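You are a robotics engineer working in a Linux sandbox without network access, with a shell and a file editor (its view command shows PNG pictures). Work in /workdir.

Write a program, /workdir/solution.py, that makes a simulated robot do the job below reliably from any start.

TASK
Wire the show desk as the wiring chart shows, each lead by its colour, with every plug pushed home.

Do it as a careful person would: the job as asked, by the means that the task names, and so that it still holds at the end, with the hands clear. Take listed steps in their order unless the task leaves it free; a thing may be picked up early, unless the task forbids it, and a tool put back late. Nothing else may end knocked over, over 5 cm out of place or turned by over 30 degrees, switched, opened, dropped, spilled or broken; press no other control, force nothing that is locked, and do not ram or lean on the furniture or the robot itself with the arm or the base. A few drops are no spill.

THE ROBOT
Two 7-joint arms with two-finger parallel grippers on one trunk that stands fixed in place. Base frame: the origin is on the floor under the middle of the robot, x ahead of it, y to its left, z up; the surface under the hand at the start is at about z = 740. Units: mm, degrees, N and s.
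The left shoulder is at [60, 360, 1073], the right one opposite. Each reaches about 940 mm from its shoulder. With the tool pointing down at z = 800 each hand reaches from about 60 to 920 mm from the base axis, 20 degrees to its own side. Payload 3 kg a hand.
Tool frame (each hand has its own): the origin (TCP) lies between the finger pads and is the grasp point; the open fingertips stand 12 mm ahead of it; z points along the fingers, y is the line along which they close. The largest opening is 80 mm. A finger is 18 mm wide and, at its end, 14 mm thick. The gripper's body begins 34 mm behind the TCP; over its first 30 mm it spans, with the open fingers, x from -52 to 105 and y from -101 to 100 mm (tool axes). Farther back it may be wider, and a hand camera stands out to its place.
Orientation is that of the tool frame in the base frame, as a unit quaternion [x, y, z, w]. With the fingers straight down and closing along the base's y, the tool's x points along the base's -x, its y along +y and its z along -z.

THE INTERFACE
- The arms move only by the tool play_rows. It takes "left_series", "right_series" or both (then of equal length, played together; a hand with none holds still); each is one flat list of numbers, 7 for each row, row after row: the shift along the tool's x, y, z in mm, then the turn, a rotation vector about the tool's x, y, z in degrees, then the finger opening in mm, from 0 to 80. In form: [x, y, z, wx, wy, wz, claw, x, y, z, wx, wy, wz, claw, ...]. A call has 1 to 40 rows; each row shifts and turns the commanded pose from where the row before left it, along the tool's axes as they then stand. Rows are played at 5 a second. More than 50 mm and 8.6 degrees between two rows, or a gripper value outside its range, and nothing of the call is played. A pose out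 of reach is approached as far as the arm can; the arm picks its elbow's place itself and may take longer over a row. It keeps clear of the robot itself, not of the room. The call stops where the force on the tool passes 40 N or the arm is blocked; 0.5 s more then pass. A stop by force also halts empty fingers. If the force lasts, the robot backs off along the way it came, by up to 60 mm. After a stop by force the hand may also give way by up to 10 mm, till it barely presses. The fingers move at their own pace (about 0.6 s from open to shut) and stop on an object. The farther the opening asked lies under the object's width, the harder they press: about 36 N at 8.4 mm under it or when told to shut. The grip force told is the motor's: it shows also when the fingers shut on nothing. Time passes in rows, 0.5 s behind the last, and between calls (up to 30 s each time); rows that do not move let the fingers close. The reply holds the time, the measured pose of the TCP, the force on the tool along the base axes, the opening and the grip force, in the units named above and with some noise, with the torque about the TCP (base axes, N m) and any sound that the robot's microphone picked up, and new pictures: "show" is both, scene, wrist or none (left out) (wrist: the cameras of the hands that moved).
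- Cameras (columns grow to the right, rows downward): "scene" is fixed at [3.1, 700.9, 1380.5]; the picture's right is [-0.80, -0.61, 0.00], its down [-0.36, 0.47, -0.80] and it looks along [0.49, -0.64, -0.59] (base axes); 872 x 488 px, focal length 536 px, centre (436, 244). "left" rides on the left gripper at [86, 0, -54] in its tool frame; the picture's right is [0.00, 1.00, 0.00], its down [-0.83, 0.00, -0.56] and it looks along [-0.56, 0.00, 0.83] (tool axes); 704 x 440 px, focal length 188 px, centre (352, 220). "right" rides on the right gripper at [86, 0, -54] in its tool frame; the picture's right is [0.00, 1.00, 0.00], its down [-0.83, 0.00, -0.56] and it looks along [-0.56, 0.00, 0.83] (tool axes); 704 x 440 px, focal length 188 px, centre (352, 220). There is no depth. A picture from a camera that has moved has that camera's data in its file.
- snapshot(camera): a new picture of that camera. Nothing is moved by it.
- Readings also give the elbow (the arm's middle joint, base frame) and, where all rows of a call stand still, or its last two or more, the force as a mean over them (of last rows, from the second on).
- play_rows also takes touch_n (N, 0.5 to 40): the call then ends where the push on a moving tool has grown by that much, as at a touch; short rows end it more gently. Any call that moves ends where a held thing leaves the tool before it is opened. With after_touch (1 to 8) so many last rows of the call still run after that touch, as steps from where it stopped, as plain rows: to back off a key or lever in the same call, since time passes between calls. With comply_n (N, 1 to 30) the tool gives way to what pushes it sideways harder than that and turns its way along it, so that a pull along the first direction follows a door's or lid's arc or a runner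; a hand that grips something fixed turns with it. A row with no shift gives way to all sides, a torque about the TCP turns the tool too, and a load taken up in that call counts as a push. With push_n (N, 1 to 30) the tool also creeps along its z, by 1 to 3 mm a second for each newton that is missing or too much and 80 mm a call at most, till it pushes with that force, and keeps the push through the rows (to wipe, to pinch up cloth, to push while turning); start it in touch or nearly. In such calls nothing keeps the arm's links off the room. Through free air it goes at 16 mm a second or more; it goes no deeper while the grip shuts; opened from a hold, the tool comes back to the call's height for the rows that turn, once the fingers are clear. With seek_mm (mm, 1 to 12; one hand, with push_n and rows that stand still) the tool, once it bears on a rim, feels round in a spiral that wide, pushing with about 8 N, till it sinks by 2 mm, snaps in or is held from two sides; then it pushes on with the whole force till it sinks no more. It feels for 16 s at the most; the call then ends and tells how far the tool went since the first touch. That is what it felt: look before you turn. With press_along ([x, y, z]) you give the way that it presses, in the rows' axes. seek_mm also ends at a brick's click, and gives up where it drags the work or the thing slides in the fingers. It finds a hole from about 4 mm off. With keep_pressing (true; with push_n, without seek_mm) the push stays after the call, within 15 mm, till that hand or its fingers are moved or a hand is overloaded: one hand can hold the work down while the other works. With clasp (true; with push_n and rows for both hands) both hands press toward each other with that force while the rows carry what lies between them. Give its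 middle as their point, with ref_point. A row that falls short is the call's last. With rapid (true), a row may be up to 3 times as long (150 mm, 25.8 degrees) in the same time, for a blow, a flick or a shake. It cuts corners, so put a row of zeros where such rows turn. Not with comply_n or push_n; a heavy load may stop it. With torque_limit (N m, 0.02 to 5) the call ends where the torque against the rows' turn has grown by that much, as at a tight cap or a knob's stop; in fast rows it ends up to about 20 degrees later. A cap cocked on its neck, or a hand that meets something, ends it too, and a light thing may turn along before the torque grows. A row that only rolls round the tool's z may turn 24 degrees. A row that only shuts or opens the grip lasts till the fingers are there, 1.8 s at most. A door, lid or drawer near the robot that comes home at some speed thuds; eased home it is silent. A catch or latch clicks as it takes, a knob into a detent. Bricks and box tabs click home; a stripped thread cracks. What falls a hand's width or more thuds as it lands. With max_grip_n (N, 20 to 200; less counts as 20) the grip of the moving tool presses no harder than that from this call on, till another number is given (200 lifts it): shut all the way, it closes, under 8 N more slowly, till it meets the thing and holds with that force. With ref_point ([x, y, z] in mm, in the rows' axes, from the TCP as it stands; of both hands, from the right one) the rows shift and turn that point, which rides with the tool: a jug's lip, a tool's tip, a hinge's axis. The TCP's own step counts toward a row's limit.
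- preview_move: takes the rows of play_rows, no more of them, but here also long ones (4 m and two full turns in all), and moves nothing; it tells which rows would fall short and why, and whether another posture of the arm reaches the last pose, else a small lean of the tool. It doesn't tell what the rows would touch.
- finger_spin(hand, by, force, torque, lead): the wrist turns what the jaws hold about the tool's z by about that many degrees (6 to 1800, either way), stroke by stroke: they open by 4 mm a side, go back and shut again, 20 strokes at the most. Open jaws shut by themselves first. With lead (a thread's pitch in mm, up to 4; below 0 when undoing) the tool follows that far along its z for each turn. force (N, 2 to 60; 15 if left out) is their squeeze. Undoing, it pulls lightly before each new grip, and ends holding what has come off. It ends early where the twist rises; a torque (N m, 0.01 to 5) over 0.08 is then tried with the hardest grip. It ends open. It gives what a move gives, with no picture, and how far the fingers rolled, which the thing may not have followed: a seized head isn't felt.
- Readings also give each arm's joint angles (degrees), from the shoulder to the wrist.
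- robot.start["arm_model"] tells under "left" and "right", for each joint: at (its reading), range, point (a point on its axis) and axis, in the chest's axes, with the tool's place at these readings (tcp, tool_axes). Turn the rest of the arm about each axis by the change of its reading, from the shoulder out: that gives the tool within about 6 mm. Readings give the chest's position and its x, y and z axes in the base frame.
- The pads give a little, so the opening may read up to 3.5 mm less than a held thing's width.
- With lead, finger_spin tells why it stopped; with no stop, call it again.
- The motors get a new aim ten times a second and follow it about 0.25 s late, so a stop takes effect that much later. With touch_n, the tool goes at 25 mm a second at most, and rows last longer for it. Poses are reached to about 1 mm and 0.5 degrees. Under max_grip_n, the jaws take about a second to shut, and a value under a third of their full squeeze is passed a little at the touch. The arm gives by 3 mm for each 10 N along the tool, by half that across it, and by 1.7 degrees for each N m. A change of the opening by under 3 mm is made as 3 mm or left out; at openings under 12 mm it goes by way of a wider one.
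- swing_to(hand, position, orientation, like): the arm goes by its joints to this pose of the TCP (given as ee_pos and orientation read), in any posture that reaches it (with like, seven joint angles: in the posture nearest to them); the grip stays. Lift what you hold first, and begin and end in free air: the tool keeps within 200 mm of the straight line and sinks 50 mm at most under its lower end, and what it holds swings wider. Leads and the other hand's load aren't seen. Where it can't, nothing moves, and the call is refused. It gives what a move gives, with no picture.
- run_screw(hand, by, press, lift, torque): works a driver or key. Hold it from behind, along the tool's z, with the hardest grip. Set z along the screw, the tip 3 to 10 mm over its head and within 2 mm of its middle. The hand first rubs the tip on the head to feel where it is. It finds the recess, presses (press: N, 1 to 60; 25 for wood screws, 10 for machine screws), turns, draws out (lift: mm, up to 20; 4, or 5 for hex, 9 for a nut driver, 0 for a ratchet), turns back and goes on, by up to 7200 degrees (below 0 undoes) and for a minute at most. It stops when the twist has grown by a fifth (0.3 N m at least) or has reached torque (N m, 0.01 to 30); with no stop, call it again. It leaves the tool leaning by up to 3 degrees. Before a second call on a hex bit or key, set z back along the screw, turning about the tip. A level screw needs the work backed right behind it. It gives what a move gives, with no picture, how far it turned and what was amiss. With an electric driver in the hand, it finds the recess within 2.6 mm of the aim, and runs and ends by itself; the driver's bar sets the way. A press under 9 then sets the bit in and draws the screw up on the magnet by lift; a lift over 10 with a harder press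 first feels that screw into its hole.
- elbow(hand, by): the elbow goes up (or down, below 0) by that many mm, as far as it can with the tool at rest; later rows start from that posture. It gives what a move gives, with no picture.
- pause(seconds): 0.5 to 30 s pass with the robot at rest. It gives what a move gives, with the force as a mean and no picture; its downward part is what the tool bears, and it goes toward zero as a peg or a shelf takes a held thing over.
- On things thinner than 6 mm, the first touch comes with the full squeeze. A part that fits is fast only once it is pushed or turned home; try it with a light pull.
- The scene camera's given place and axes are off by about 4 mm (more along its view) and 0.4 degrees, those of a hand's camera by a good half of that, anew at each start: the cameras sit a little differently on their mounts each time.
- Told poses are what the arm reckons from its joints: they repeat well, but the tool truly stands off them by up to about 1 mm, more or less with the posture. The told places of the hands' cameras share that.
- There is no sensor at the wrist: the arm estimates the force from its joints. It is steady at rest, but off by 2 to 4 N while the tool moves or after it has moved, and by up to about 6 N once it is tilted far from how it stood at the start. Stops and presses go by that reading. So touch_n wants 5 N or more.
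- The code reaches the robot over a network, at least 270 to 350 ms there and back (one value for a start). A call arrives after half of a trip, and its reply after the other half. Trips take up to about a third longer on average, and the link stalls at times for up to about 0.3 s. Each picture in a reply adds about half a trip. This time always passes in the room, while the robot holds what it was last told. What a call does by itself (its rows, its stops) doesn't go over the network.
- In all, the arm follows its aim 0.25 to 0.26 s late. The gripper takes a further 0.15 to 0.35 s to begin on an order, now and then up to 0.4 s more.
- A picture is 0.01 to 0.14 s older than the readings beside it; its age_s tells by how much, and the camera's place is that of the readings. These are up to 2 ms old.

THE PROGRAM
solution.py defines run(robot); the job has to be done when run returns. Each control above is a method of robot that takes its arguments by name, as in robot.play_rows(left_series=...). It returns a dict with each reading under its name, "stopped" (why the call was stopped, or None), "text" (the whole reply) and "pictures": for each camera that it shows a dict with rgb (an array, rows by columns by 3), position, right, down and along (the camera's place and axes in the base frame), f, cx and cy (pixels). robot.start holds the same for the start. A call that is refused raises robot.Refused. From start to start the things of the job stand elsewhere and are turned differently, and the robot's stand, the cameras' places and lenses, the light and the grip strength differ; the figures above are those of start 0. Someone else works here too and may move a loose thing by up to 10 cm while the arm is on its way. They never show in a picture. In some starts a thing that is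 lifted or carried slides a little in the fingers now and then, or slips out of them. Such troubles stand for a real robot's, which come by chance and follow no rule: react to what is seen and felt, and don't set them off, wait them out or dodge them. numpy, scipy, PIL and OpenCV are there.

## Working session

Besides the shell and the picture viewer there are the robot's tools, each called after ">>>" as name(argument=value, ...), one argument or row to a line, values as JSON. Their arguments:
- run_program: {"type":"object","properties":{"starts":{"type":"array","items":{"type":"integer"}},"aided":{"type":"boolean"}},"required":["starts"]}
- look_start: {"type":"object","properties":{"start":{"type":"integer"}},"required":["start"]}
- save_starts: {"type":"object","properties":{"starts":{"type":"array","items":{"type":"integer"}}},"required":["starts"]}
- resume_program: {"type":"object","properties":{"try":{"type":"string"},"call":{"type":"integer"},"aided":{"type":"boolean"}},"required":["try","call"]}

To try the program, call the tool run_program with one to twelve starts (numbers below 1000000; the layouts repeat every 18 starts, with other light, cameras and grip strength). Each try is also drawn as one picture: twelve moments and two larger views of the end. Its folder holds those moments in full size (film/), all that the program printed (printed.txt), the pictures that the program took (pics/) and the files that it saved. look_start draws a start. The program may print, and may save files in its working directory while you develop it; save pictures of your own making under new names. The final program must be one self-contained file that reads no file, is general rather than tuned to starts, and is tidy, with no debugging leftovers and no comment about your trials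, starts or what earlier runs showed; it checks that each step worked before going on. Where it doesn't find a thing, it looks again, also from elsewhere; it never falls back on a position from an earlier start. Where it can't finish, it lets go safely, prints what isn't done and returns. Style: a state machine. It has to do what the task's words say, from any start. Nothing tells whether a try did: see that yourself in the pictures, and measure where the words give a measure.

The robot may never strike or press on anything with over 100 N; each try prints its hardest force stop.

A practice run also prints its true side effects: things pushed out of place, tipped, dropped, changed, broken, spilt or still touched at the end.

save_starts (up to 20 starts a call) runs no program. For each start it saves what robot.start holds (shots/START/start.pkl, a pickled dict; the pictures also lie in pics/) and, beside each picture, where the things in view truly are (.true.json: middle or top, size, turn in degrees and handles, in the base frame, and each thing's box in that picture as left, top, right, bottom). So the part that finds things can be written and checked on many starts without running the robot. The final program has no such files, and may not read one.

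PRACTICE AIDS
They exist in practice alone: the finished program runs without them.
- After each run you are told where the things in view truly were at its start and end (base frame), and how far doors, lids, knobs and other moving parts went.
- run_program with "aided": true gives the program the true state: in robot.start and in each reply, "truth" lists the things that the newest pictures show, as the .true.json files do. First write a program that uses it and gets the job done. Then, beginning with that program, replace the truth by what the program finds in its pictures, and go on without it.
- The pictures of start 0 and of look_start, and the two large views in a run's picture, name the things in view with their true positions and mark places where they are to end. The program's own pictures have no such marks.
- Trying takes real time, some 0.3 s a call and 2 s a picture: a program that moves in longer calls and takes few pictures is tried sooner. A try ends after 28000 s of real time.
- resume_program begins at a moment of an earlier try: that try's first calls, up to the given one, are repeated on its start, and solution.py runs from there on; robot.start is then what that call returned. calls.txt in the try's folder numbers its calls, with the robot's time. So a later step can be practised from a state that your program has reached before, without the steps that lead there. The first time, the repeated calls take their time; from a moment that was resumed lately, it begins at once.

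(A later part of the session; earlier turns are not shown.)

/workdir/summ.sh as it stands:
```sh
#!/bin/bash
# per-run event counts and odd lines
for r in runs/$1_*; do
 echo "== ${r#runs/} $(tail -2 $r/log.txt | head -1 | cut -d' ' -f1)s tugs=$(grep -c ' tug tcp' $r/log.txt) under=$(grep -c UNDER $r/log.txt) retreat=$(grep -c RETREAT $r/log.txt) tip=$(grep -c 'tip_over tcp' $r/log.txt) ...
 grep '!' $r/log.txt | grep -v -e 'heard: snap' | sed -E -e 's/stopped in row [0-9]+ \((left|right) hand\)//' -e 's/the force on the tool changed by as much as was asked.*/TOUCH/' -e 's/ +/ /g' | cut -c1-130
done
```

>>> run_program(
  starts=[72,73,74,76,78,79,80,84,86,87,91,97],
  aided=true,
)

```text
start 72: the program ran to its end; ended at 716 s after 322 calls; force stops 0; side effects: none; picture: runs/031_start72/film.png
truly, at the start (base frame, mm): yellow lead middle [346.0, 232.0, 743.0]; yellow plug middle [472.0, 252.0, 746.0], turned -95.0 degrees; yellow plug middle [467.0, 192.0, 746.0], turned -95.0 degrees; green lead middle [334.0, 414.0, 743.0]; green plug middle [464.0, 411.0, 747.0], turned -105.0 degrees; green plug middle [449.0, 353.0, 747.0], turned -105.0 degrees; red lead middle [343.0, 100.0, 743.0]; red plug middle [473.0, 115.0, 747.0], turned -97.0 degrees; red plug middle [467.0, 55.0, 747.0], turned -97.0 degrees; orange lead middle [263.0, -58.0, 743.0]; orange plug middle [392.0, -38.0, 745.0], turned -94.0 degrees; orange plug middle [382.0, -99.0, 746.0], turned -96.0 degrees; black lead middle [374.0, -117.0, 743.0]; black plug middle [500.0, -100.0, 746.0], turned -97.0 degrees; black plug middle [497.0, -160.0, 746.0], turned -96.0 degrees; blue lead middle [337.0, -372.0, 743.0]
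truly, at the end (base frame, mm): yellow lead middle [430.0, 262.0, 755.0]; yellow plug middle [530.0, 397.0, 772.0], turned -90.0 degrees; yellow plug middle [530.0, 140.0, 772.0], turned -90.0 degrees; green lead middle [423.0, 231.0, 754.0]; green plug middle [532.0, 351.0, 772.0], turned -90.0 degrees; green plug middle [532.0, 102.0, 772.0], turned -91.0 degrees; red lead middle [423.0, 164.0, 756.0]; red plug middle [541.0, 260.0, 772.0], turned -90.0 degrees; red plug middle [541.0, 64.0, 772.0], turned -90.0 degrees; orange lead middle [414.0, -68.0, 755.0]; orange plug middle [530.0, 26.0, 772.0], turned -89.0 degrees; orange plug middle [530.0, -165.0, 772.0], turned -90.0 degrees; black lead middle [422.0, -135.0, 754.0]; black plug middle [531.0, -12.0, 772.0], turned -90.0 degrees; black plug middle [531.0, -255.0, 772.0], turned -90.0 degrees; blue lead middle [424.0, -215.0, 756.0]
left: []

start 73: the program ran to its end; ended at 1138 s after 502 calls; force stops 1, the hardest at 40 N; side effects: none; picture: runs/031_start73/film.png
truly, at the start (base frame, mm): yellow lead middle [386.0, 191.0, 744.0]; yellow plug middle [508.0, 209.0, 746.0], turned -97.0 degrees; yellow plug middle [513.0, 150.0, 746.0], turned -93.0 degrees; green lead middle [362.0, 262.0, 744.0]; green plug middle [490.0, 310.0, 747.0], turned -79.0 degrees; green plug middle [484.0, 253.0, 747.0], turned -82.0 degrees; red lead middle [398.0, -24.0, 743.0]; red plug middle [502.0, 56.0, 747.0], turned -65.0 degrees; red plug middle [527.0, 2.0, 747.0], turned -65.0 degrees; orange lead middle [313.0, -148.0, 744.0]; orange plug middle [447.0, -145.0, 746.0], turned -102.0 degrees; orange plug middle [421.0, -202.0, 747.0], turned -99.0 degrees; black lead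 middle [408.0, -154.0, 744.0]; black plug middle [507.0, -70.0, 746.0], turned -62.0 degrees; black plug middle [532.0, -125.0, 746.0], turned -64.0 degrees; blue lead middle [425.0, -259.0, 743.0]
truly, at the end (base frame, mm): yellow lead middle [475.0, 220.0, 755.0]; yellow plug middle [580.0, 347.0, 772.0], turned -90.0 degrees; yellow plug middle [580.0, 90.0, 772.0], turned -90.0 degrees; green lead middle [473.0, 175.0, 755.0]; green plug middle [582.0, 301.0, 772.0], turned -90.0 degrees; green plug middle [582.0, 52.0, 772.0], turned -90.0 degrees; red lead middle [473.0, 115.0, 756.0]; red plug middle [591.0, 210.0, 772.0], turned -90.0 degrees; red plug middle [591.0, 14.0, 772.0], turned -90.0 degrees; orange lead middle [465.0, -112.0, 756.0]; orange plug middle [580.0, -24.0, 772.0], turned -90.0 degrees; orange plug middle [581.0, -215.0, 772.0], turned -90.0 degrees; black lead middle [472.0, -183.0, 754.0]; black plug middle [581.0, -62.0, 772.0], turned -89.0 degrees; black plug middle [581.0, -305.0, 772.0], turned -90.0 degrees; blue lead middle [475.0, -268.0, 754.0]
left: []

start 74: the program ran to its end; ended at 843 s after 364 calls; force stops 0; side effects: none; picture: runs/031_start74/film.png
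truly, at the start (base frame, mm): yellow lead middle [404.0, 132.0, 743.0]; yellow plug middle [523.0, 179.0, 746.0], turned -82.0 degrees; yellow plug middle [532.0, 120.0, 746.0], turned -82.0 degrees; green lead middle [314.0, 254.0, 743.0]; green plug middle [433.0, 306.0, 747.0], turned -80.0 degrees; green plug middle [444.0, 247.0, 747.0], turned -80.0 degrees; red lead middle [363.0, 35.0, 744.0]; red plug middle [490.0, 76.0, 747.0], turned -83.0 degrees; red plug middle [491.0, 14.0, 747.0], turned -88.0 degrees; orange lead middle [326.0, -247.0, 745.0]; orange plug middle [414.0, -154.0, 746.0], turned -59.0 degrees; orange plug middle [447.0, -205.0, 746.0], turned -56.0 degrees; black lead middle [380.0, -42.0, 743.0]; black plug middle [508.0, -42.0, 746.0], turned -103.0 degrees; black plug middle [495.0, -101.0, 746.0], turned -104.0 degrees; blue lead middle [397.0, -240.0, 743.0]
truly, at the end (base frame, mm): yellow lead middle [476.0, 216.0, 754.0]; yellow plug middle [580.0, 347.0, 772.0], turned -88.0 degrees; yellow plug middle [580.0, 90.0, 772.0], turned -91.0 degrees; green lead middle [472.0, 177.0, 754.0]; green plug middle [582.0, 301.0, 772.0], turned -88.0 degrees; green plug middle [582.0, 52.0, 772.0], turned -91.0 degrees; red lead middle [473.0, 114.0, 756.0]; red plug middle [591.0, 210.0, 772.0], turned -90.0 degrees; red plug middle [591.0, 14.0, 772.0], turned -90.0 degrees; orange lead middle [465.0, -120.0, 754.0]; orange plug middle [580.0, -24.0, 772.0], turned -89.0 degrees; orange plug middle [580.0, -215.0, 772.0], turned -90.0 degrees; black lead middle [472.0, -183.0, 756.0]; black plug middle [581.0, -62.0, 772.0], turned -90.0 degrees; black plug middle [581.0, -305.0, 772.0], turned -90.0 degrees; blue lead middle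 [474.0, -266.0, 755.0]
left: []

start 76: the program ran to its end; ended at 686 s after 311 calls; force stops 0; side effects: none; picture: runs/031_start76/film.png
truly, at the start (base frame, mm): yellow lead middle [534.0, 148.0, 743.0]; yellow plug middle [657.0, 113.0, 746.0], turned -119.0 degrees; yellow plug middle [628.0, 61.0, 746.0], turned -119.0 degrees; green lead middle [477.0, 268.0, 743.0]; green plug middle [602.0, 307.0, 747.0], turned -86.0 degrees; green plug middle [606.0, 247.0, 747.0], turned -86.0 degrees; red lead middle [510.0, 20.0, 743.0]; red plug middle [639.0, -6.0, 747.0], turned -115.0 degrees; red plug middle [613.0, -61.0, 747.0], turned -115.0 degrees; orange lead middle [437.0, -325.0, 743.0]; orange plug middle [537.0, -244.0, 745.0], turned -65.0 degrees; orange plug middle [563.0, -299.0, 745.0], turned -65.0 degrees; black lead middle [501.0, -196.0, 743.0]; black plug middle [620.0, -148.0, 746.0], turned -82.0 degrees; black plug middle [629.0, -208.0, 746.0], turned -82.0 degrees; blue lead middle [495.0, -489.0, 743.0]
truly, at the end (base frame, mm): yellow lead middle [582.0, 153.0, 755.0]; yellow plug middle [680.0, 297.0, 772.0], turned -90.0 degrees; yellow plug middle [680.0, 40.0, 772.0], turned -89.0 degrees; green lead middle [573.0, 127.0, 755.0]; green plug middle [682.0, 251.0, 772.0], turned -90.0 degrees; green plug middle [682.0, 3.0, 772.0], turned -91.0 degrees; red lead middle [584.0, 92.0, 756.0]; red plug middle [691.0, 160.0, 772.0], turned -90.0 degrees; red plug middle [691.0, -36.0, 772.0], turned -90.0 degrees; orange lead middle [565.0, -170.0, 754.0]; orange plug middle [680.0, -74.0, 772.0], turned -89.0 degrees; orange plug middle [680.0, -264.0, 772.0], turned -90.0 degrees; black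 lead middle [572.0, -232.0, 754.0]; black plug middle [681.0, -112.0, 772.0], turned -89.0 degrees; black plug middle [681.0, -355.0, 772.0], turned -90.0 degrees; blue lead middle [574.0, -315.0, 755.0]
left: []

start 78: the program ran to its end; ended at 772 s after 352 calls; force stops 0; side effects: none; picture: runs/031_start78/film.png
truly, at the start (base frame, mm): yellow lead middle [463.0, 290.0, 743.0]; yellow plug middle [589.0, 315.0, 746.0], turned -93.0 degrees; yellow plug middle [586.0, 255.0, 746.0], turned -93.0 degrees; green lead middle [423.0, 429.0, 743.0]; green plug middle [553.0, 420.0, 747.0], turned -107.0 degrees; green plug middle [535.0, 363.0, 747.0], turned -107.0 degrees; red lead middle [466.0, 125.0, 743.0]; red plug middle [593.0, 155.0, 747.0], turned -90.0 degrees; red plug middle [594.0, 95.0, 747.0], turned -90.0 degrees; orange lead middle [385.0, -143.0, 744.0]; orange plug middle [504.0, -98.0, 746.0], turned -86.0 degrees; orange plug middle [514.0, -159.0, 745.0], turned -81.0 degrees; black lead middle [436.0, -75.0, 743.0]; black plug middle [537.0, 7.0, 746.0], turned -64.0 degrees; black plug middle [560.0, -49.0, 746.0], turned -64.0 degrees; blue lead middle [456.0, -278.0, 743.0]
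truly, at the end (base frame, mm): yellow lead middle [527.0, 316.0, 753.0]; yellow plug middle [630.0, 447.0, 772.0], turned -90.0 degrees; yellow plug middle [630.0, 190.0, 772.0], turned -90.0 degrees; green lead middle [523.0, 279.0, 754.0]; green plug middle [632.0, 401.0, 772.0], turned -90.0 degrees; green plug middle [632.0, 152.0, 772.0], turned -91.0 degrees; red lead middle [523.0, 215.0, 757.0]; red plug middle [641.0, 310.0, 772.0], turned -90.0 degrees; red plug middle [641.0, 114.0, 772.0], turned -90.0 degrees; orange lead middle [519.0, -26.0, 754.0]; orange plug middle [630.0, 76.0, 772.0], turned -89.0 degrees; orange plug middle [630.0, -115.0, 772.0], turned -90.0 degrees; black lead middle [524.0, -73.0, 754.0]; black plug middle [631.0, 38.0, 772.0], turned -90.0 degrees; black plug middle [631.0, -205.0, 772.0], turned -90.0 degrees; blue lead middle [524.0, -168.0, 756.0]
left: []

start 79: the program ran to its end; ended at 808 s after 358 calls; force stops 0; side effects: none; picture: runs/031_start79/film.png
truly, at the start (base frame, mm): yellow lead middle [353.0, 236.0, 744.0]; yellow plug middle [483.0, 223.0, 746.0], turned -103.0 degrees; yellow plug middle [460.0, 171.0, 746.0], turned -107.0 degrees; green lead middle [357.0, 303.0, 744.0]; green plug middle [462.0, 377.0, 747.0], turned -67.0 degrees; green plug middle [487.0, 322.0, 747.0], turned -70.0 degrees; red lead middle [343.0, 112.0, 745.0]; red plug middle [462.0, 148.0, 749.0], turned 115.0 degrees; red plug middle [466.0, 95.0, 747.0], turned 76.0 degrees; orange lead middle [388.0, -136.0, 743.0]; orange plug middle [516.0, -145.0, 745.0], turned -108.0 degrees; orange plug middle [497.0, -202.0, 745.0], turned -108.0 degrees; black lead middle [419.0, -1.0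, 743.0]; black plug middle [547.0, -6.0, 746.0], turned -106.0 degrees; black plug middle [532.0, -64.0, 746.0], turned -106.0 degrees; blue lead middle [380.0, -232.0, 743.0]
truly, at the end (base frame, mm): yellow lead middle [475.0, 271.0, 756.0]; yellow plug middle [580.0, 397.0, 772.0], turned -90.0 degrees; yellow plug middle [580.0, 140.0, 772.0], turned -90.0 degrees; green lead middle [473.0, 227.0, 753.0]; green plug middle [582.0, 351.0, 772.0], turned -90.0 degrees; green plug middle [582.0, 102.0, 772.0], turned -90.0 degrees; red lead middle [484.0, 163.0, 770.0]; red plug middle [591.0, 260.0, 772.0], turned 90.0 degrees; red plug middle [591.0, 64.0, 772.0], turned 90.0 degrees; orange lead middle [465.0, -71.0, 754.0]; orange plug middle [580.0, 26.0, 772.0], turned -90.0 degrees; orange plug middle [581.0, -165.0, 772.0], turned -90.0 degrees; black lead middle [472.0, -132.0, 756.0]; black plug middle [581.0, -12.0, 772.0], turned -90.0 degrees; black plug middle [581.0, -255.0, 772.0], turned -90.0 degrees; blue lead middle [474.0, -215.0, 755.0]
left: []

start 80: the program ran to its end; ended at 753 s after 341 calls; force stops 0; side effects: none; picture: runs/031_start80/film.png
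truly, at the start (base frame, mm): yellow lead middle [375.0, 98.0, 743.0]; yellow plug middle [501.0, 122.0, 746.0], turned -93.0 degrees; yellow plug middle [498.0, 62.0, 746.0], turned -93.0 degrees; green lead middle [361.0, 310.0, 743.0]; green plug middle [488.0, 280.0, 747.0], turned -117.0 degrees; green plug middle [461.0, 226.0, 747.0], turned -117.0 degrees; red lead middle [373.0, -41.0, 743.0]; red plug middle [495.0, 6.0, 747.0], turned -82.0 degrees; red plug middle [503.0, -53.0, 747.0], turned -82.0 degrees; orange lead middle [319.0, -161.0, 743.0]; orange plug middle [445.0, -139.0, 745.0], turned -94.0 degrees; orange plug middle [441.0, -199.0, 745.0], turned -94.0 degrees; black lead middle [431.0, -169.0, 744.0]; black plug middle [552.0, -130.0, 746.0], turned -88.0 degrees; black plug middle [554.0, -190.0, 746.0], turned -88.0 degrees; blue lead middle [368.0, -326.0, 743.0]
truly, at the end (base frame, mm): yellow lead middle [477.0, 166.0, 753.0]; yellow plug middle [580.0, 297.0, 772.0], turned -90.0 degrees; yellow plug middle [580.0, 40.0, 772.0], turned -90.0 degrees; green lead middle [473.0, 128.0, 754.0]; green plug middle [582.0, 251.0, 772.0], turned -90.0 degrees; green plug middle [582.0, 2.0, 772.0], turned -91.0 degrees; red lead middle [473.0, 64.0, 756.0]; red plug middle [591.0, 160.0, 772.0], turned -90.0 degrees; red plug middle [591.0, -36.0, 772.0], turned -90.0 degrees; orange lead middle [466.0, -174.0, 753.0]; orange plug middle [580.0, -75.0, 772.0], turned -89.0 degrees; orange plug middle [580.0, -265.0, 772.0], turned -90.0 degrees; black lead middle [471.0, -235.0, 755.0]; black plug middle [581.0, -112.0, 772.0], turned -90.0 degrees; black plug middle [581.0, -355.0, 772.0], turned -90.0 degrees; blue lead middle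 [474.0, -315.0, 756.0]
left: []

start 84: the program ran to its end; ended at 837 s after 373 calls; force stops 0; side effects: none; picture: runs/031_start84/film.png
truly, at the start (base frame, mm): yellow lead middle [410.0, 52.0, 743.0]; yellow plug middle [527.0, 103.0, 746.0], turned -80.0 degrees; yellow plug middle [537.0, 43.0, 746.0], turned -80.0 degrees; green lead middle [433.0, 205.0, 743.0]; green plug middle [561.0, 231.0, 747.0], turned -92.0 degrees; green plug middle [559.0, 171.0, 747.0], turned -92.0 degrees; red lead middle [512.0, -9.0, 743.0]; red plug middle [641.0, 16.0, 747.0], turned -93.0 degrees; red plug middle [638.0, -44.0, 747.0], turned -93.0 degrees; orange lead middle [408.0, -290.0, 743.0]; orange plug middle [513.0, -217.0, 745.0], turned -69.0 degrees; orange plug middle [535.0, -273.0, 745.0], turned -70.0 degrees; black lead middle [443.0, -123.0, 743.0]; black plug middle [566.0, -85.0, 746.0], turned -86.0 degrees; black plug middle [569.0, -145.0, 746.0], turned -86.0 degrees; blue lead middle [401.0, -348.0, 743.0]
truly, at the end (base frame, mm): yellow lead middle [575.0, 168.0, 755.0]; yellow plug middle [680.0, 297.0, 772.0], turned -90.0 degrees; yellow plug middle [680.0, 40.0, 772.0], turned -90.0 degrees; green lead middle [573.0, 126.0, 755.0]; green plug middle [682.0, 251.0, 772.0], turned -90.0 degrees; green plug middle [682.0, 2.0, 772.0], turned -91.0 degrees; red lead middle [574.0, 64.0, 755.0]; red plug middle [691.0, 160.0, 772.0], turned -90.0 degrees; red plug middle [691.0, -36.0, 772.0], turned -90.0 degrees; orange lead middle [571.0, -188.0, 753.0]; orange plug middle [680.0, -74.0, 772.0], turned -90.0 degrees; orange plug middle [680.0, -265.0, 772.0], turned -90.0 degrees; black lead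 middle [576.0, -226.0, 757.0]; black plug middle [681.0, -112.0, 772.0], turned -90.0 degrees; black plug middle [681.0, -355.0, 772.0], turned -90.0 degrees; blue lead middle [592.0, -301.0, 766.0]
left: []

start 86: the program ran to its end; ended at 989 s after 437 calls; force stops 0; side effects: none; picture: runs/031_start86/film.png
truly, at the start (base frame, mm): yellow lead middle [483.0, -16.0, 744.0]; yellow plug middle [561.0, 86.0, 746.0], turned -53.0 degrees; yellow plug middle [598.0, 38.0, 746.0], turned -51.0 degrees; green lead middle [424.0, 160.0, 743.0]; green plug middle [548.0, 201.0, 747.0], turned -85.0 degrees; green plug middle [553.0, 142.0, 747.0], turned -85.0 degrees; red lead middle [429.0, -48.0, 745.0]; red plug middle [560.0, -25.0, 747.0], turned -91.0 degrees; red plug middle [554.0, -85.0, 747.0], turned -98.0 degrees; orange lead middle [428.0, -335.0, 743.0]; orange plug middle [553.0, -312.0, 745.0], turned -93.0 degrees; orange plug middle [550.0, -371.0, 745.0], turned -93.0 degrees; black lead middle [418.0, -190.0, 743.0]; black plug middle [541.0, -151.0, 746.0], turned -86.0 degrees; black plug middle [545.0, -211.0, 746.0], turned -86.0 degrees; blue lead middle [349.0, -347.0, 743.0]
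truly, at the end (base frame, mm): yellow lead middle [528.0, 114.0, 753.0]; yellow plug middle [630.0, 247.0, 772.0], turned -90.0 degrees; yellow plug middle [630.0, -10.0, 772.0], turned -90.0 degrees; green lead middle [523.0, 75.0, 754.0]; green plug middle [632.0, 201.0, 772.0], turned -90.0 degrees; green plug middle [632.0, -48.0, 772.0], turned -91.0 degrees; red lead middle [524.0, 13.0, 756.0]; red plug middle [641.0, 110.0, 772.0], turned -90.0 degrees; red plug middle [641.0, -86.0, 772.0], turned -90.0 degrees; orange lead middle [523.0, -245.0, 754.0]; orange plug middle [630.0, -124.0, 772.0], turned -89.0 degrees; orange plug middle [631.0, -315.0, 772.0], turned -90.0 degrees; black lead middle [532.0, -268.0, 758.0]; black plug middle [631.0, -162.0, 772.0], turned -90.0 degrees; black plug middle [631.0, -405.0, 772.0], turned -90.0 degrees; blue lead middle [524.0, -365.0, 756.0]
left: []

start 87: the program ran to its end; ended at 896 s after 403 calls; force stops 0; side effects: none; picture: runs/031_start87/film.png
truly, at the start (base frame, mm): yellow lead middle [428.0, 41.0, 745.0]; yellow plug middle [527.0, 123.0, 746.0], turned -65.0 degrees; yellow plug middle [553.0, 69.0, 746.0], turned -64.0 degrees; green lead middle [389.0, 245.0, 743.0]; green plug middle [518.0, 254.0, 747.0], turned -99.0 degrees; green plug middle [509.0, 194.0, 747.0], turned -99.0 degrees; red lead middle [444.0, -7.0, 743.0]; red plug middle [572.0, 24.0, 747.0], turned -89.0 degrees; red plug middle [572.0, -36.0, 747.0], turned -90.0 degrees; orange lead middle [419.0, -284.0, 743.0]; orange plug middle [542.0, -249.0, 745.0], turned -88.0 degrees; orange plug middle [544.0, -309.0, 745.0], turned -88.0 degrees; black lead middle [463.0, -116.0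, 743.0]; black plug middle [590.0, -131.0, 746.0], turned -110.0 degrees; black plug middle [569.0, -188.0, 746.0], turned -110.0 degrees; blue lead middle [355.0, -409.0, 743.0]
truly, at the end (base frame, mm): yellow lead middle [527.0, 170.0, 752.0]; yellow plug middle [630.0, 297.0, 772.0], turned -90.0 degrees; yellow plug middle [630.0, 40.0, 772.0], turned -90.0 degrees; green lead middle [522.0, 125.0, 756.0]; green plug middle [632.0, 251.0, 772.0], turned -89.0 degrees; green plug middle [632.0, 2.0, 772.0], turned -90.0 degrees; red lead middle [524.0, 64.0, 755.0]; red plug middle [641.0, 160.0, 772.0], turned -90.0 degrees; red plug middle [641.0, -36.0, 772.0], turned -90.0 degrees; orange lead middle [516.0, -183.0, 754.0]; orange plug middle [630.0, -74.0, 772.0], turned -89.0 degrees; orange plug middle [631.0, -265.0, 772.0], turned -90.0 degrees; black lead middle [527.0, -220.0, 758.0]; black plug middle [631.0, -112.0, 772.0], turned -90.0 degrees; black plug middle [631.0, -355.0, 772.0], turned -90.0 degrees; blue lead middle [524.0, -315.0, 756.0]
left: []

start 91: the program ran to its end; ended at 752 s after 337 calls; force stops 0; side effects: none; picture: runs/031_start91/film.png
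truly, at the start (base frame, mm): yellow lead middle [386.0, 191.0, 744.0]; yellow plug middle [508.0, 209.0, 746.0], turned -97.0 degrees; yellow plug middle [513.0, 150.0, 746.0], turned -93.0 degrees; green lead middle [363.0, 262.0, 744.0]; green plug middle [490.0, 310.0, 747.0], turned -79.0 degrees; green plug middle [485.0, 253.0, 747.0], turned -82.0 degrees; red lead middle [398.0, -25.0, 743.0]; red plug middle [502.0, 56.0, 747.0], turned -65.0 degrees; red plug middle [527.0, 2.0, 747.0], turned -65.0 degrees; orange lead middle [313.0, -148.0, 744.0]; orange plug middle [447.0, -145.0, 746.0], turned -102.0 degrees; orange plug middle [421.0, -202.0, 747.0], turned -99.0 degrees; black lead middle [408.0, -154.0, 744.0]; black plug middle [507.0, -70.0, 746.0], turned -62.0 degrees; black plug middle [532.0, -125.0, 746.0], turned -64.0 degrees; blue lead middle [425.0, -259.0, 743.0]
truly, at the end (base frame, mm): yellow lead middle [475.0, 220.0, 755.0]; yellow plug middle [580.0, 347.0, 772.0], turned -90.0 degrees; yellow plug middle [580.0, 90.0, 772.0], turned -90.0 degrees; green lead middle [473.0, 176.0, 755.0]; green plug middle [582.0, 301.0, 772.0], turned -90.0 degrees; green plug middle [582.0, 52.0, 772.0], turned -90.0 degrees; red lead middle [473.0, 114.0, 756.0]; red plug middle [591.0, 210.0, 772.0], turned -90.0 degrees; red plug middle [591.0, 14.0, 772.0], turned -90.0 degrees; orange lead middle [465.0, -124.0, 755.0]; orange plug middle [580.0, -24.0, 773.0], turned -90.0 degrees; orange plug middle [580.0, -215.0, 772.0], turned -91.0 degrees; black lead middle [471.0, -183.0, 755.0]; black plug middle [581.0, -62.0, 772.0], turned -90.0 degrees; black plug middle [581.0, -305.0, 772.0], turned -91.0 degrees; blue lead middle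 [475.0, -268.0, 752.0]
left: []

start 97: the program ran to its end; ended at 891 s after 378 calls; force stops 0; side effects: none; picture: runs/031_start97/film.png
truly, at the start (base frame, mm): yellow lead middle [354.0, 236.0, 744.0]; yellow plug middle [483.0, 223.0, 746.0], turned -103.0 degrees; yellow plug middle [460.0, 171.0, 746.0], turned -107.0 degrees; green lead middle [357.0, 303.0, 744.0]; green plug middle [462.0, 377.0, 747.0], turned -67.0 degrees; green plug middle [487.0, 322.0, 747.0], turned -70.0 degrees; red lead middle [343.0, 112.0, 745.0]; red plug middle [463.0, 147.0, 749.0], turned 115.0 degrees; red plug middle [466.0, 95.0, 747.0], turned 76.0 degrees; orange lead middle [388.0, -136.0, 743.0]; orange plug middle [515.0, -145.0, 745.0], turned -108.0 degrees; orange plug middle [497.0, -202.0, 745.0], turned -108.0 degrees; black lead middle [419.0, -2.0, 743.0]; black plug middle [547.0, -6.0, 746.0], turned -106.0 degrees; black plug middle [532.0, -64.0, 746.0], turned -106.0 degrees; blue lead middle [380.0, -233.0, 743.0]
truly, at the end (base frame, mm): yellow lead middle [475.0, 272.0, 756.0]; yellow plug middle [580.0, 397.0, 772.0], turned -90.0 degrees; yellow plug middle [580.0, 140.0, 772.0], turned -92.0 degrees; green lead middle [473.0, 227.0, 753.0]; green plug middle [582.0, 351.0, 772.0], turned -90.0 degrees; green plug middle [582.0, 102.0, 772.0], turned -91.0 degrees; red lead middle [485.0, 163.0, 770.0]; red plug middle [591.0, 260.0, 772.0], turned 90.0 degrees; red plug middle [591.0, 64.0, 772.0], turned 90.0 degrees; orange lead middle [465.0, -71.0, 753.0]; orange plug middle [580.0, 26.0, 772.0], turned -89.0 degrees; orange plug middle [580.0, -165.0, 772.0], turned -90.0 degrees; black lead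 middle [475.0, -144.0, 754.0]; black plug middle [581.0, -12.0, 772.0], turned -90.0 degrees; black plug middle [581.0, -255.0, 772.0], turned -91.0 degrees; blue lead middle [474.0, -215.0, 754.0]
left: []
```

```bash
cd /workdir && cat > ord.sh <<'EOF'
#!/bin/bash
for r in runs/$1_*; do n=${r##*start}; echo "L$((n%18)) ${r#runs/} $(grep ' choose [A-Z][md]' $r/log.txt | awk '{printf "%s%s ", $3, ($0 ~ /TUG/)?"*":""}') $(tail -1 $r/log.txt)"; done | sort -V | cut -c1-190
EOF
chmod +x ord.sh; ./ord.sh 031; ./summ.sh 031
```

```text
L0 031_start72 Gm Gd Yd Ym Rd* Rd Rm Kd Km Om Od Bm Bd  END []
L1 031_start73 Gm Bd Bd Bm Km Kd* Kd Om Om* Om Om* Od Gd Yd Ym Rd* Rd Rm Km Bd Od* Od Om* Om  END []
L1 031_start91 Gm Bd Bm Km Kd* Gd Yd Ym Rd Rm Kd Od Om  END []
L2 031_start74 Om Od Bm Bd Kd Om Km* Km Gm Gd Ym Yd Rd* Rd Rm  END []
L4 031_start76 Rd Rm Gm Gd Ym Om Od Km Kd Bm Bd Yd  END []
L6 031_start78 Gm Gd Ym Yd Rm Rd* Rd Kd Km Om Od* Od* Od Bd Bm  END []
L7 031_start79 Gm Gd Yd Ym* Ym* Om Od Bm Bd Kd Km* Km Ym Rd Rm  END []
L7 031_start97 Gm Gd Yd Ym* Ym* Om Od Bm Bd Kd Km* Ym Rd Rm Km* Km  END []
L8 031_start80 Km Kd Od Om Bm* Km Bm Bd Gm Gd Ym Yd Rd Rm  END []
L12 031_start84 Rd Rm Gm Gd Ym* Yd* Yd Om Od Kd* Kd Ym Km Bd Bm  END []
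L14 031_start86 Gm Gd Yd Ym Rd* Rm Om Od Kd Km* Km* Rd* Rd Km* Km* Km* Km Bm* Bm Bd  END []
L15 031_start87 Rd Rm Gm Gd Om Od Km Ym Yd* Kd Yd* Rm Yd Kd Km Bm Bd  END []
== 031_start72 715.9s tugs=1 under=6 retreat=1 tip=0 repush=0 lay=0 missed=0 doubt=0 search=0 END []
 ! short 126.7 [-15.9 99.7 40.5] [8.4 0.6]
 ! short 127.7 [-15.9 99.8 40.5] [8. 0.2]
 ! short 169.8 [-14.9 349.1 39.8] [7.5 0.5]
 ! short 170.9 [-14.9 349.1 39.8] [7.1 0.2]
 ! short 218.1 [-15.5 394.6 40.1] [8.3 0.8]
 ! short 219.2 [-15.6 394.6 40. ] [7.7 0.3]
 ! short 264.7 [-16.2 137.8 40.4] [9.2 0.4]
 ! short 265.9 [-16.3 137.9 40.4] [8.2 0.1]
 ! short 453.8 [ -9.6 -256.1 41.1] [3.6 0.2]
 ! short 454.9 [ -9.6 -256.1 41. ] [4.8 0.2]
 ! short 497.2 [ -9.3 -13.3 40.4] [3.7 0.3]
 ! short 540.8 [-16.4 25.3 41.6] [9. 0.6]
 ! short 541.8 [-16.4 25.3 41.5] [8.1 0.4]
 ! short 593.5 [ -13.3 -166.1 41.8] [9. 0.7]
 ! short 594.6 [ -13.4 -166.2 41.8] [8.2 0.3]
 ! short 637.1 [-16. -89. 40.6] [8.5 0.6]
 ! short 638.1 [-16. -89. 40.6] [7.9 0.3]
 ! short 683.1 [ -16.3 -346. 40.7] [9. 0.9]
 ! short 684.2 [ -16.4 -346.1 40.7] [8.5 0.5]
== 031_start73 1137.5s tugs=6 under=12 retreat=0 tip=0 repush=3 lay=0 missed=1 doubt=0 search=1 END []
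 ! short 122.5 [-15.7 96.2 39.8] [8.8 0.5]
 ! short 123.6 [-15.7 96.3 39.8] [7.3 0.3]
 ! 167.7 [ -88. -298.7 74.5] F [-0.4, 0.3, -2.8] gap 0.0 [': the held thing left the tool; ']
 ! short 210.4 [ -16. -350.6 40.7] [8.9 0.8]
 ! short 211.4 [ -16.1 -350.6 40.6] [8. 0.5]
 ! short 256.8 [-15. -93.3 41.2] [8.5 0.6]
 ! short 257.9 [-15.1 -93.4 41.2] [7.4 0.3]
 ! short 301.9 [ -9.4 -17.5 40.2] [3.2 0.2]
 ! short 437.7 [-9. 20.7 48.4] [7.7 0.1]
 ! short 438.7 [-9. 20.7 48.4] [7.3 0.1]
 ! short 442.0 [-7.2 19.2 92.2] [3.2 0.3]
 ! short 492.7 [-19. 20.6 42.1] [3.6 0.6]
 ! 499.1 [-18.3 20.6 43.1] F [2.0, 0.2, 0.3] gap 16.2 ['the right : [0.7, -0.3, 1.0]', ': sank; ']
 ! short 500.4 [-17.3 20.8 42.4] [10.2 1.1]
 ! short 501.5 [-17.4 20.7 42.3] [8.2 0.7]
 ! 531.1 [-146.5 19.9 22.4] F [1.1, 0.7, -1.2] gap 2.9 ['heard: pop', ": TOUCH
 ! 559.2 [-167.2 -150.4 23.3] F [0.3, -1.4, 2.7] gap 26.3 [': the force on the tool passed its limit at 40 N (the readings are fro
 ! short 616.8 [-16. 345.2 39.1] [8.3 0.7]
 ! short 617.9 [-16. 345.2 39.1] [7.8 0.2]
 ! short 667.2 [-16.5 391.4 40.9] [9.5 0.8]
 ! short 668.3 [-16.6 391.4 40.8] [8.3 0.2]
 ! short 717.0 [-15.8 133.9 40.9] [8.9 0.7]
 ! short 718.1 [-15.9 134. 40.9] [8.2 0.3]
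 ! short 797.1 [ -9.6 254.3 39. ] [3.3 0.1]
 ! short 844.1 [-11.7 58.2 38.8] [5.6 0.3]
 ! short 845.1 [-11.7 58.3 38.8] [4.9 0.3]
 ! short 900.7 [-18. -17.1 41.1] [3.3 0.5]
 ! 907.1 [-17.2 -17.6 41.4] F [1.6, 0.4, 0.2] gap 11.7 ['the right : [0.7, -0.4, 0.5]', ': sank; ']
 ! short 908.5 [-15.2 -17.6 40.8] [9.2 1. ]
 ! short 909.6 [-15.3 -17.8 40.8] [7. 0.6]
 ! short 912.9 [-13.5 -19.1 92.4] [3.3 0.5]
 ! short 935.8 [ -16.5 -350.5 38.8] [4.1 0.6]
 ! 942.8 [ -16.1 -350.6 38.8] F [-0.8, 0.8, 1.6] gap 20.3 ['the right : [0.3, -0.2, -0.1]', ': sank; ']
 ! short 943.9 [ -15.8 -350.5 38.8] [8.4 0.7]
 ! short 945.0 [ -15.8 -350.5 38.8] [7.3 0.3]
 ! short 1024.9 [ -16. -170.3 40.3] [9. 1.2]
 ! short 1026.0 [ -16. -170.4 40.2] [8.3 0.5]
 ! short 1103.1 [-15.6 20.7 42.1] [8.8 0.7]
 ! short 1104.2 [-15.6 20.6 42. ] [8. 0.5]
== 031_start74 843.2s tugs=2 under=8 retreat=0 tip=0 repush=1 lay=0 missed=0 doubt=0 search=2 END []
 ! short 124.4 [-17.4 20.7 41.5] [9.6 0.5]
 ! short 125.5 [-17.5 20.6 41.4] [8.8 0.4]
 ! short 168.7 [ -16.9 -170.6 42. ] [9.3 0.6]
 ! short 169.8 [ -16.9 -170.7 42. ] [9.3 0.3]
 ! short 224.4 [-16.3 -93.7 40.6] [9.2 0.5]
 ! short 225.6 [-16.4 -93.8 40.6] [9.5 0.3]
 ! short 270.4 [ -16.7 -350.8 40.9] [8.8 0.5]
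 ! short 271.6 [ -16.8 -350.8 41. ] [8.8 0.3]
 ! short 324.3 [ -15.5 -260.6 40.6] [8.5 0.7]
 ! short 325.4 [ -15.5 -260.7 40.5] [7.7 0.3]
 ! 373.2 [-17.7 20.4 40.8] F [-2.3, 0.4, 0.5] gap 16.1 ['the right : [0.3, -0.4, 0.5]', ': sank; ']
 ! short 374.5 [-17.6 20.3 40.8] [10.5 0.7]
 ! short 375.6 [-17.7 20.2 40.7] [9.9 0.6]
 ! short 379.1 [-16.5 18.1 92.5] [3.5 0. ]
 ! short 471.1 [-15.7 -17.6 40.1] [8.5 0.6]
 ! short 472.1 [-15.7 -17.7 40.1] [8.1 0.4]
 ! short 532.2 [-16.8 96.4 40.4] [9. 0.5]
 ! short 533.2 [-16.8 96.5 40.5] [8.4 0.3]
 ! short 576.7 [-17.4 345.7 41.2] [9.2 0.5]
 ! short 577.7 [-17.4 345.8 41.2] [8.8 0.2]
 ! short 624.9 [-16.7 134.3 41.2] [9.5 0.5]
 ! short 625.9 [-16.7 134.5 41.2] [9. 0.3]
 ! short 681.2 [-16.2 391.6 41.5] [9.9 0.9]
 ! short 682.2 [-16.3 391.5 41.3] [9.8 0.6]
 ! short 758.2 [-16.7 254.5 39.5] [9.9 0.7]
 ! short 759.3 [-16.8 254.6 39.4] [9.4 0.3]
 ! short 807.5 [-15. 58.3 40.2] [9.2 0.7]
 ! short 808.6 [-15. 58.5 40.2] [9.1 0.5]
== 031_start76 685.9s tugs=0 under=4 retreat=0 tip=0 repush=0 lay=0 missed=0 doubt=0 search=0 END []
 ! short 115.8 [-14. 255.9 39.2] [7.5 0.6]
 ! short 116.8 [-14.1 256. 39.1] [7.2 0.3]
 ! short 159.2 [-14.3 59.7 39.7] [7.9 0.6]
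 ! short 160.2 [-14.4 60.1 39.6] [8.2 0.7]
 ! short 200.8 [-16.5 97.8 40.4] [8.7 0.4]
 ! short 201.8 [-16.6 98. 40.4] [9.4 0.5]
 ! short 245.4 [-16.2 346.5 39.9] [9. 0.6]
 ! short 246.4 [-16.3 346.6 39.9] [9.6 0.3]
 ! short 295.6 [-16. 135.9 41.2] [9.2 0.7]
 ! short 296.6 [-16.1 136.1 41.2] [9.4 0.6]
 ! short 357.8 [-15.8 22.2 46.3] [8.7 0.6]
 ! short 358.8 [-15.9 22. 46.2] [8.3 0.6]
 ! short 400.5 [ -16. -169.2 41.8] [9.2 0.6]
 ! short 401.5 [ -16. -169.2 41.8] [8.6 0.2]
 ! short 448.1 [-15.7 -16.1 40.6] [8.7 0.9]
 ! short 449.1 [-15.8 -16.2 40.4] [8.7 0.7]
 ! short 497.6 [ -15.3 -259.4 39.7] [8.5 1. ]
 ! short 498.6 [ -15.4 -259.4 39.6] [8.8 0.6]
 ! short 539.5 [-16.9 -92.1 42.2] [9.5 0.8]
 ! short 540.5 [-16.9 -92.1 42.2] [9.7 0.5]
 ! short 586.8 [ -16.6 -348.9 41.9] [9.4 0.8]
 ! short 587.8 [ -16.7 -348.8 41.8] [9.8 0.5]
 ! short 651.7 [-21.3 393.1 44.4] [9.6 1.4]
 ! short 652.8 [-21.4 393.1 44.1] [9.3 0.8]
== 031_start78 771.8s tugs=3 under=6 retreat=1 tip=0 repush=0 lay=0 missed=0 doubt=0 search=0 END []
 ! short 117.7 [-16.8 94.3 39.7] [8.7 0.7]
 ! short 118.7 [-16.8 94.3 39.6] [8.4 0.4]
 ! short 160.5 [-15.8 343.4 39.3] [8.3 0.8]
 ! short 161.5 [-15.9 343.4 39.2] [7.3 0.3]
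 ! short 204.8 [-15.5 132.2 41. ] [8.8 0.8]
 ! short 205.8 [-15.6 132.3 40.9] [8.4 0.5]
 ! short 253.8 [-15.3 389.5 40.9] [8.4 0.6]
 ! short 254.8 [-15.4 389.5 40.8] [7.6 0.3]
 ! short 300.9 [-9.3 56.2 39.8] [3.2 0.1]
 ! short 381.1 [ -9.2 252.5 39.1] [3.4 0.1]
 ! short 440.1 [ -9.8 -263.2 39.8] [3.7 0.4]
 ! short 441.1 [ -9.8 -263.2 39.8] [3.8 0.1]
 ! short 485.4 [-10. -20. 40.3] [3.4 0.2]
 ! short 486.4 [-10. -20. 40.3] [3.5 0.2]
 ! short 538.3 [-16.3 18.4 41.2] [9.4 0.7]
 ! short 539.5 [-16.3 18.3 41.1] [8.4 0.6]
 ! short 543.0 [-14.5 15.5 91.9] [3.8 0.5]
 ! short 651.3 [ -20.8 -172.9 42.7] [9.4 1.1]
 ! short 652.3 [ -20.9 -173.2 42.6] [9.1 0.7]
 ! short 692.3 [ -15.4 -352.8 40.2] [8.1 0.6]
 ! short 693.3 [ -15.4 -352.8 40.2] [7.4 0.3]
 ! short 737.6 [-19.4 -95.9 44.4] [8.1 0.6]
 ! short 738.6 [-19.4 -96. 44.2] [6.8 0.5]
== 031_start79 808.2s tugs=3 under=7 retreat=1 tip=0 repush=0 lay=0 missed=0 doubt=0 search=0 END []
 ! short 119.0 [-16.5 90. 39.4] [9.2 0.5]
 ! short 120.2 [-16.5 90.1 39.4] [8.1 0.2]
 ! short 165.2 [-16.2 339.2 39.5] [9. 0.5]
 ! short 166.3 [-16.2 339.2 39.4] [8.6 0.1]
 ! short 216.8 [-16.2 385. 40. ] [8.8 0.7]
 ! short 217.9 [-16.3 385. 40. ] [8.4 0.4]
 ! short 342.6 [-16.4 14.6 41.4] [9.6 0.7]
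 ! short 343.6 [-16.4 14.4 41.3] [9.6 0.7]
 ! short 347.2 [-15.3 12.1 92.9] [3.9 0. ]
 ! short 388.3 [ -16.6 -176.8 41.4] [9.6 0.8]
 ! short 389.4 [ -16.7 -176.9 41.3] [9.5 0.4]
 ! short 433.2 [-16.6 -99.5 41.8] [9.4 0.6]
 ! short 434.3 [-16.5 -99.6 41.6] [9. 0.3]
 ! short 475.6 [ -16.1 -356.7 40.9] [9.2 0.5]
 ! short 476.7 [ -16.1 -356.7 40.8] [8.9 0.3]
 ! short 528.6 [ -8.5 -266.5 46. ] [3.2 0.1]
 ! short 605.1 [-14.5 -23.2 41.1] [7.7 0.7]
 ! short 606.1 [-14.6 -23.4 41.1] [7.3 0.4]
 ! short 669.8 [-16.9 128.1 42.7] [9.6 0.7]
 ! short 670.9 [-16.9 128.1 42.5] [9.4 0.5]
 ! short 718.0 [-17.8 248.1 39. ] [8.4 0.8]
 ! short 719.0 [-17.8 248.1 39. ] [8.6 0.4]
 ! short 773.8 [-15.5 52.1 38.3] [8.5 0.7]
 ! short 774.9 [-15.5 52.2 38.3] [8.5 0.4]
== 031_start80 753.1s tugs=1 under=8 retreat=2 tip=0 repush=1 lay=0 missed=0 doubt=0 search=0 END []
 ! short 122.3 [-14.9 -15.6 40.2] [8.1 0.5]
 ! short 123.3 [-15. -15.7 40.1] [7. 0.3]
 ! short 213.3 [ -15.5 -168.7 39.7] [7.7 0.8]
 ! short 214.3 [ -15.6 -168.7 39.6] [7.1 0.5]
 ! short 257.6 [-15. 22.3 46. ] [7.8 0.6]
 ! short 258.6 [-15. 22.2 45.9] [7.3 0.4]
 ! 331.5 [-18.7 -16. 38.4] F [-9.9, 7.2, 1.7] gap 12.0 ['the right : [0.9, -0.3, -0.1]']
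 ! short 333.6 [-14.5 -15.9 37.1] [6. 0.3]
 ! short 336.8 [-12.6 -18. 91.9] [3.4 0.5]
 ! short 376.1 [-19.4 -91.6 39.6] [8.2 0.5]
 ! short 377.1 [-19.4 -91.6 39.6] [7.4 0.2]
 ! short 427.4 [ -15.9 -348.4 40.6] [8.4 0.7]
 ! short 428.4 [ -15.9 -348.4 40.6] [8. 0.3]
 ! short 485.4 [-16.2 97.3 40.4] [8.8 0.5]
 ! short 486.4 [-16.2 97.5 40.4] [8.4 0.4]
 ! short 527.3 [-15.8 346.7 39.2] [8.7 0.6]
 ! short 528.3 [-15.9 346.8 39.2] [8.4 0.4]
 ! short 574.3 [-13.1 135.6 40.4] [9.1 0.7]
 ! short 575.3 [-13.1 135.7 40.4] [8.4 0.4]
 ! short 628.1 [-16.4 392.9 41.5] [9.3 0.7]
 ! short 629.1 [-16.5 392.9 41.5] [8.3 0.3]
 ! short 671.8 [-11.6 255.9 39.2] [4.7 0.2]
 ! short 672.8 [-11.6 255.9 39.2] [4.7 0.2]
== 031_start84 837.3s tugs=3 under=7 retreat=0 tip=0 repush=0 lay=0 missed=0 doubt=0 search=2 END []
 ! short 119.5 [ -8.7 255.6 40.1] [3.1 0.1]
 ! short 164.2 [-15.2 59.3 38.9] [7.9 0.4]
 ! short 165.2 [-15.2 59.6 38.8] [7.3 0.5]
 ! short 206.2 [-16.1 97.2 39.3] [8.9 0.7]
 ! short 207.2 [-16.2 97.4 39.3] [9.3 0.6]
 ! short 254.6 [-15.9 346.4 39.6] [8.2 0.6]
 ! short 255.6 [-15.9 346.4 39.6] [8.4 0.3]
 ! short 364.0 [-15.7 392.1 41.4] [8.1 0.8]
 ! short 365.0 [-15.8 392.2 41.3] [8.2 0.5]
 ! short 424.1 [-16.7 21.7 42. ] [9.1 0.9]
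 ! short 425.1 [-16.8 21.6 41.9] [8.4 0.5]
 ! short 467.7 [ -15.9 -168.8 40. ] [9.3 1. ]
 ! short 468.7 [ -15.9 -168.8 39.9] [8.7 0.5]
 ! short 589.8 [ -9. -259.3 41. ] [3.1 0. ]
 ! short 652.0 [-14.9 135.3 40.5] [8.7 0.8]
 ! short 653.0 [-15. 135.4 40.4] [9.2 0.6]
 ! short 656.4 [-14.6 137.6 92.1] [3.1 0.1]
 ! short 759.2 [ -15.9 -349.4 40.9] [8.6 0.6]
 ! short 760.2 [ -15.9 -349.4 40.9] [8.1 0.4]
 ! short 804.3 [-16.1 -92. 40.6] [8.9 0.7]
 ! short 805.3 [-16. -92. 40.4] [8.4 0.4]
== 031_start86 988.7s tugs=8 under=12 retreat=1 tip=0 repush=0 lay=0 missed=0 doubt=0 search=1 END []
 ! short 119.1 [-15.4 83.8 39.9] [8.9 0.5]
 ! short 120.2 [-15.5 83.9 39.9] [8.5 0.4]
 ! short 161.4 [-16.6 332.8 40. ] [9.1 0.6]
 ! short 162.5 [-16.6 332.9 40. ] [8.7 0.1]
 ! short 213.5 [-17.5 378.7 40.7] [10.1 0.8]
 ! short 214.6 [-17.6 378.7 40.7] [9.5 0.2]
 ! 263.6 [-18.4 122. 40.3] F [-4.3, 1.0, 2.4] gap 20.1 [": TOUCH
 ! short 345.9 [-14.5 45.6 39.4] [8.5 0.8]
 ! short 346.9 [-14.6 46. 39.4] [8.3 0.8]
 ! short 405.5 [-15.1 8.4 40.7] [8.6 0.8]
 ! short 406.5 [-15.1 8.3 40.6] [8.6 0.5]
 ! short 450.9 [ -15.9 -183. 41.4] [9. 0.9]
 ! short 452.0 [ -16. -183.1 41.2] [9.7 0.6]
 ! short 505.1 [ -13.6 -272.5 40.9] [6.9 0.7]
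 ! short 506.1 [ -13.7 -272.5 40.8] [5.7 0.4]
 ! 530.9 [-203.8 -126.9 16.8] F [0.1, -1.8, -0.3] gap 11.9 [": TOUCH
 ! short 655.5 [-15.1 241.9 39. ] [8.7 0.6]
 ! short 656.5 [-15.1 242. 39. ] [7.4 0.4]
 ! short 824.3 [-12.1 -29.8 40.9] [8.2 0.9]
 ! short 825.3 [-12.3 -29.9 40.7] [8.3 0.7]
 ! short 910.6 [ -15. -105.7 41.8] [8.7 0.7]
 ! short 911.6 [ -15.1 -105.7 41.7] [8.8 0.5]
 ! short 955.1 [ -16.1 -363. 40.8] [9. 0.7]
 ! short 956.2 [ -16.1 -363. 40.7] [8.7 0.5]
== 031_start87 895.9s tugs=2 under=8 retreat=0 tip=0 repush=1 lay=1 missed=0 doubt=1 search=0 END []
 ! short 118.2 [-14. 254.1 38.7] [7.3 0.6]
 ! short 119.3 [-14. 254.2 38.7] [7.4 0.2]
 ! short 163.7 [-13.8 57.9 39.4] [7.1 0.6]
 ! short 164.8 [-13.9 58.1 39.4] [6.9 0.4]
 ! short 206.4 [-15.7 96. 39.2] [8.5 0.5]
 ! short 207.5 [-15.8 96.1 39.2] [8.1 0.3]
 ! short 251.5 [-17.5 345.2 40.5] [9.6 0.7]
 ! short 252.5 [-17.6 345.2 40.4] [9.8 0.5]
 ! short 311.9 [-15.7 21.3 41.9] [9.2 0.7]
 ! short 313.1 [-15.7 21.1 41.8] [9.5 0.4]
 ! short 355.0 [ -17.8 -170.2 41.4] [10.2 1. ]
 ! short 356.1 [ -17.9 -170.1 41.3] [9.4 0.5]
 ! short 442.0 [-16.4 133.9 40.8] [9.3 0.6]
 ! short 443.1 [-16.4 134.1 40.6] [9.4 0.6]
 ! 622.6 [-16.3 58.4 38.7] F [-0.3, 1.2, -1.3] gap 13.9 ['the left : [0.8, -0.1, 0.4]', ': sank; ']
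 ! short 623.8 [-16. 58.1 38.5] [8.9 0.8]
 ! short 624.8 [-16.1 58.4 38.5] [8.1 0.6]
 ! short 669.3 [-17.6 391.2 40.4] [10.2 1. ]
 ! short 670.4 [-17.8 391.2 40.3] [10.8 0.7]
 ! short 728.5 [ -14.5 -260. 38.1] [7.2 0.8]
 ! short 729.5 [ -14.5 -259.9 38. ] [7.4 0.5]
 ! short 775.4 [ -9.7 -16.9 43.3] [4.7 0.2]
 ! short 776.4 [ -9.7 -16.9 43.3] [5.1 0.1]
 ! short 818.6 [-15.7 -93.2 40.6] [8.9 0.7]
 ! short 819.7 [-15.7 -93.2 40.6] [8.7 0.3]
 ! short 861.9 [ -17.8 -350. 40.2] [9.6 0.9]
 ! short 863.0 [ -17.9 -350. 40.1] [10.4 0.6]
== 031_start91 751.4s tugs=1 under=7 retreat=1 tip=0 repush=0 lay=0 missed=0 doubt=0 search=0 END []
 ! short 118.0 [-16.1 98.2 39.8] [8.8 0.4]
 ! short 119.0 [-16.1 98.2 39.8] [7.8 0.3]
 ! short 177.1 [ -17.2 -349. 41.5] [9.5 0.6]
 ! short 178.1 [ -17.2 -349. 41.5] [9.3 0.3]
 ! short 220.0 [-16.6 -91.7 41.6] [9.8 0.5]
 ! short 221.0 [-16.6 -91.8 41.6] [9.9 0.3]
 ! short 264.0 [-15.5 -15.8 40.7] [8.9 0.7]
 ! short 265.0 [-15.6 -16. 40.6] [9. 0.6]
 ! short 298.0 [-131.5 -35. 18.5] [3. 0.7]
 ! short 357.0 [-16.1 347.4 39.7] [8.4 0.4]
 ! short 358.0 [-16.1 347.4 39.7] [7.6 0. ]
 ! short 406.3 [-16.3 393.1 40.9] [8.9 0.5]
 ! short 407.4 [-16.3 393.1 40.9] [8. 0.2]
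 ! short 453.0 [-16.3 136.1 40.7] [9.3 0.5]
 ! short 454.0 [-16.4 136.2 40.7] [8. 0.2]
 ! short 500.1 [-19.1 256.2 39.8] [7.8 0.6]
 ! short 501.1 [-19.1 256.2 39.8] [7.3 0.2]
 ! short 545.2 [-15.9 60.1 39. ] [9.1 0.7]
 ! short 546.3 [-15.9 60.2 39. ] [7.8 0.4]
 ! short 611.0 [ -19.7 -259.2 40.9] [9.1 0.8]
 ! short 612.0 [ -19.8 -259.3 40.7] [9.1 0.5]
 ! short 657.5 [ -11.1 -169.1 45.9] [8.8 0.8]
 ! short 658.5 [ -11.2 -169.2 45.7] [9.2 0.6]
 ! short 717.1 [-17.4 22.3 46.2] [10.1 1. ]
 ! short 718.1 [-17.5 22.1 46. ] [9.8 0.7]
 ! short 721.4 [-16.5 19.5 92. ] [3.4 0.5]
== 031_start97 890.9s tugs=4 under=8 retreat=1 tip=0 repush=0 lay=0 missed=0 doubt=0 search=0 END []
 ! short 120.2 [-16.8 99.8 40.1] [9. 0.6]
 ! short 121.2 [-16.9 100. 40. ] [9.4 0.5]
 ! short 166.6 [-16. 348.7 40.4] [8.8 0.5]
 ! short 167.7 [-16.1 348.8 40.4] [8.9 0.1]
 ! short 223.0 [-15.8 394.8 40.6] [9.3 0.6]
 ! short 224.1 [-15.9 394.8 40.6] [9.3 0.4]
 ! short 357.3 [-16. 24.2 41.5] [9.2 0.7]
 ! short 358.4 [-16. 24.1 41.5] [8.6 0.4]
 ! short 406.4 [ -17.2 -167. 42. ] [9.9 0.6]
 ! short 407.5 [ -17.2 -167. 42. ] [8.5 0.3]
 ! short 450.8 [-16.5 -89.7 41.8] [9.3 0.5]
 ! short 451.9 [-16.5 -89.8 41.7] [8.7 0.2]
 ! short 493.9 [ -16.1 -346.6 40.8] [9.4 0.7]
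 ! short 495.0 [ -16.1 -346.6 40.8] [9.2 0.3]
 ! short 553.0 [ -15.1 -256.4 44. ] [8.8 1. ]
 ! short 554.0 [ -15.2 -256.4 43.9] [7.5 0.5]
 ! short 651.8 [-16.1 137.5 42.1] [10. 0.7]
 ! short 652.9 [-16.1 137.6 41.9] [11. 0.5]
 ! short 656.3 [-16.2 139.3 92.5] [3. 0.]
 ! short 698.8 [-19. 257.9 39.3] [8.3 0.5]
 ! short 699.8 [-19.1 258. 39.3] [8.6 0.2]
 ! short 753.8 [-15.2 61.7 39. ] [8.5 0.6]
 ! short 754.9 [-15.2 61.8 39. ] [8.1 0.3]
 ! 797.6 [-102.2 -102.7 16.8] F [0.7, 1.3, 2.3] gap 11.7 [": TOUCH
 ! short 856.7 [-15.6 -13.8 40. ] [9. 0.7]
 ! short 857.8 [-15.7 -13.9 39.9] [7.2 0.7]
 ! short 861.2 [-12.9 -15.7 91.5] [3.7 0. ]
```

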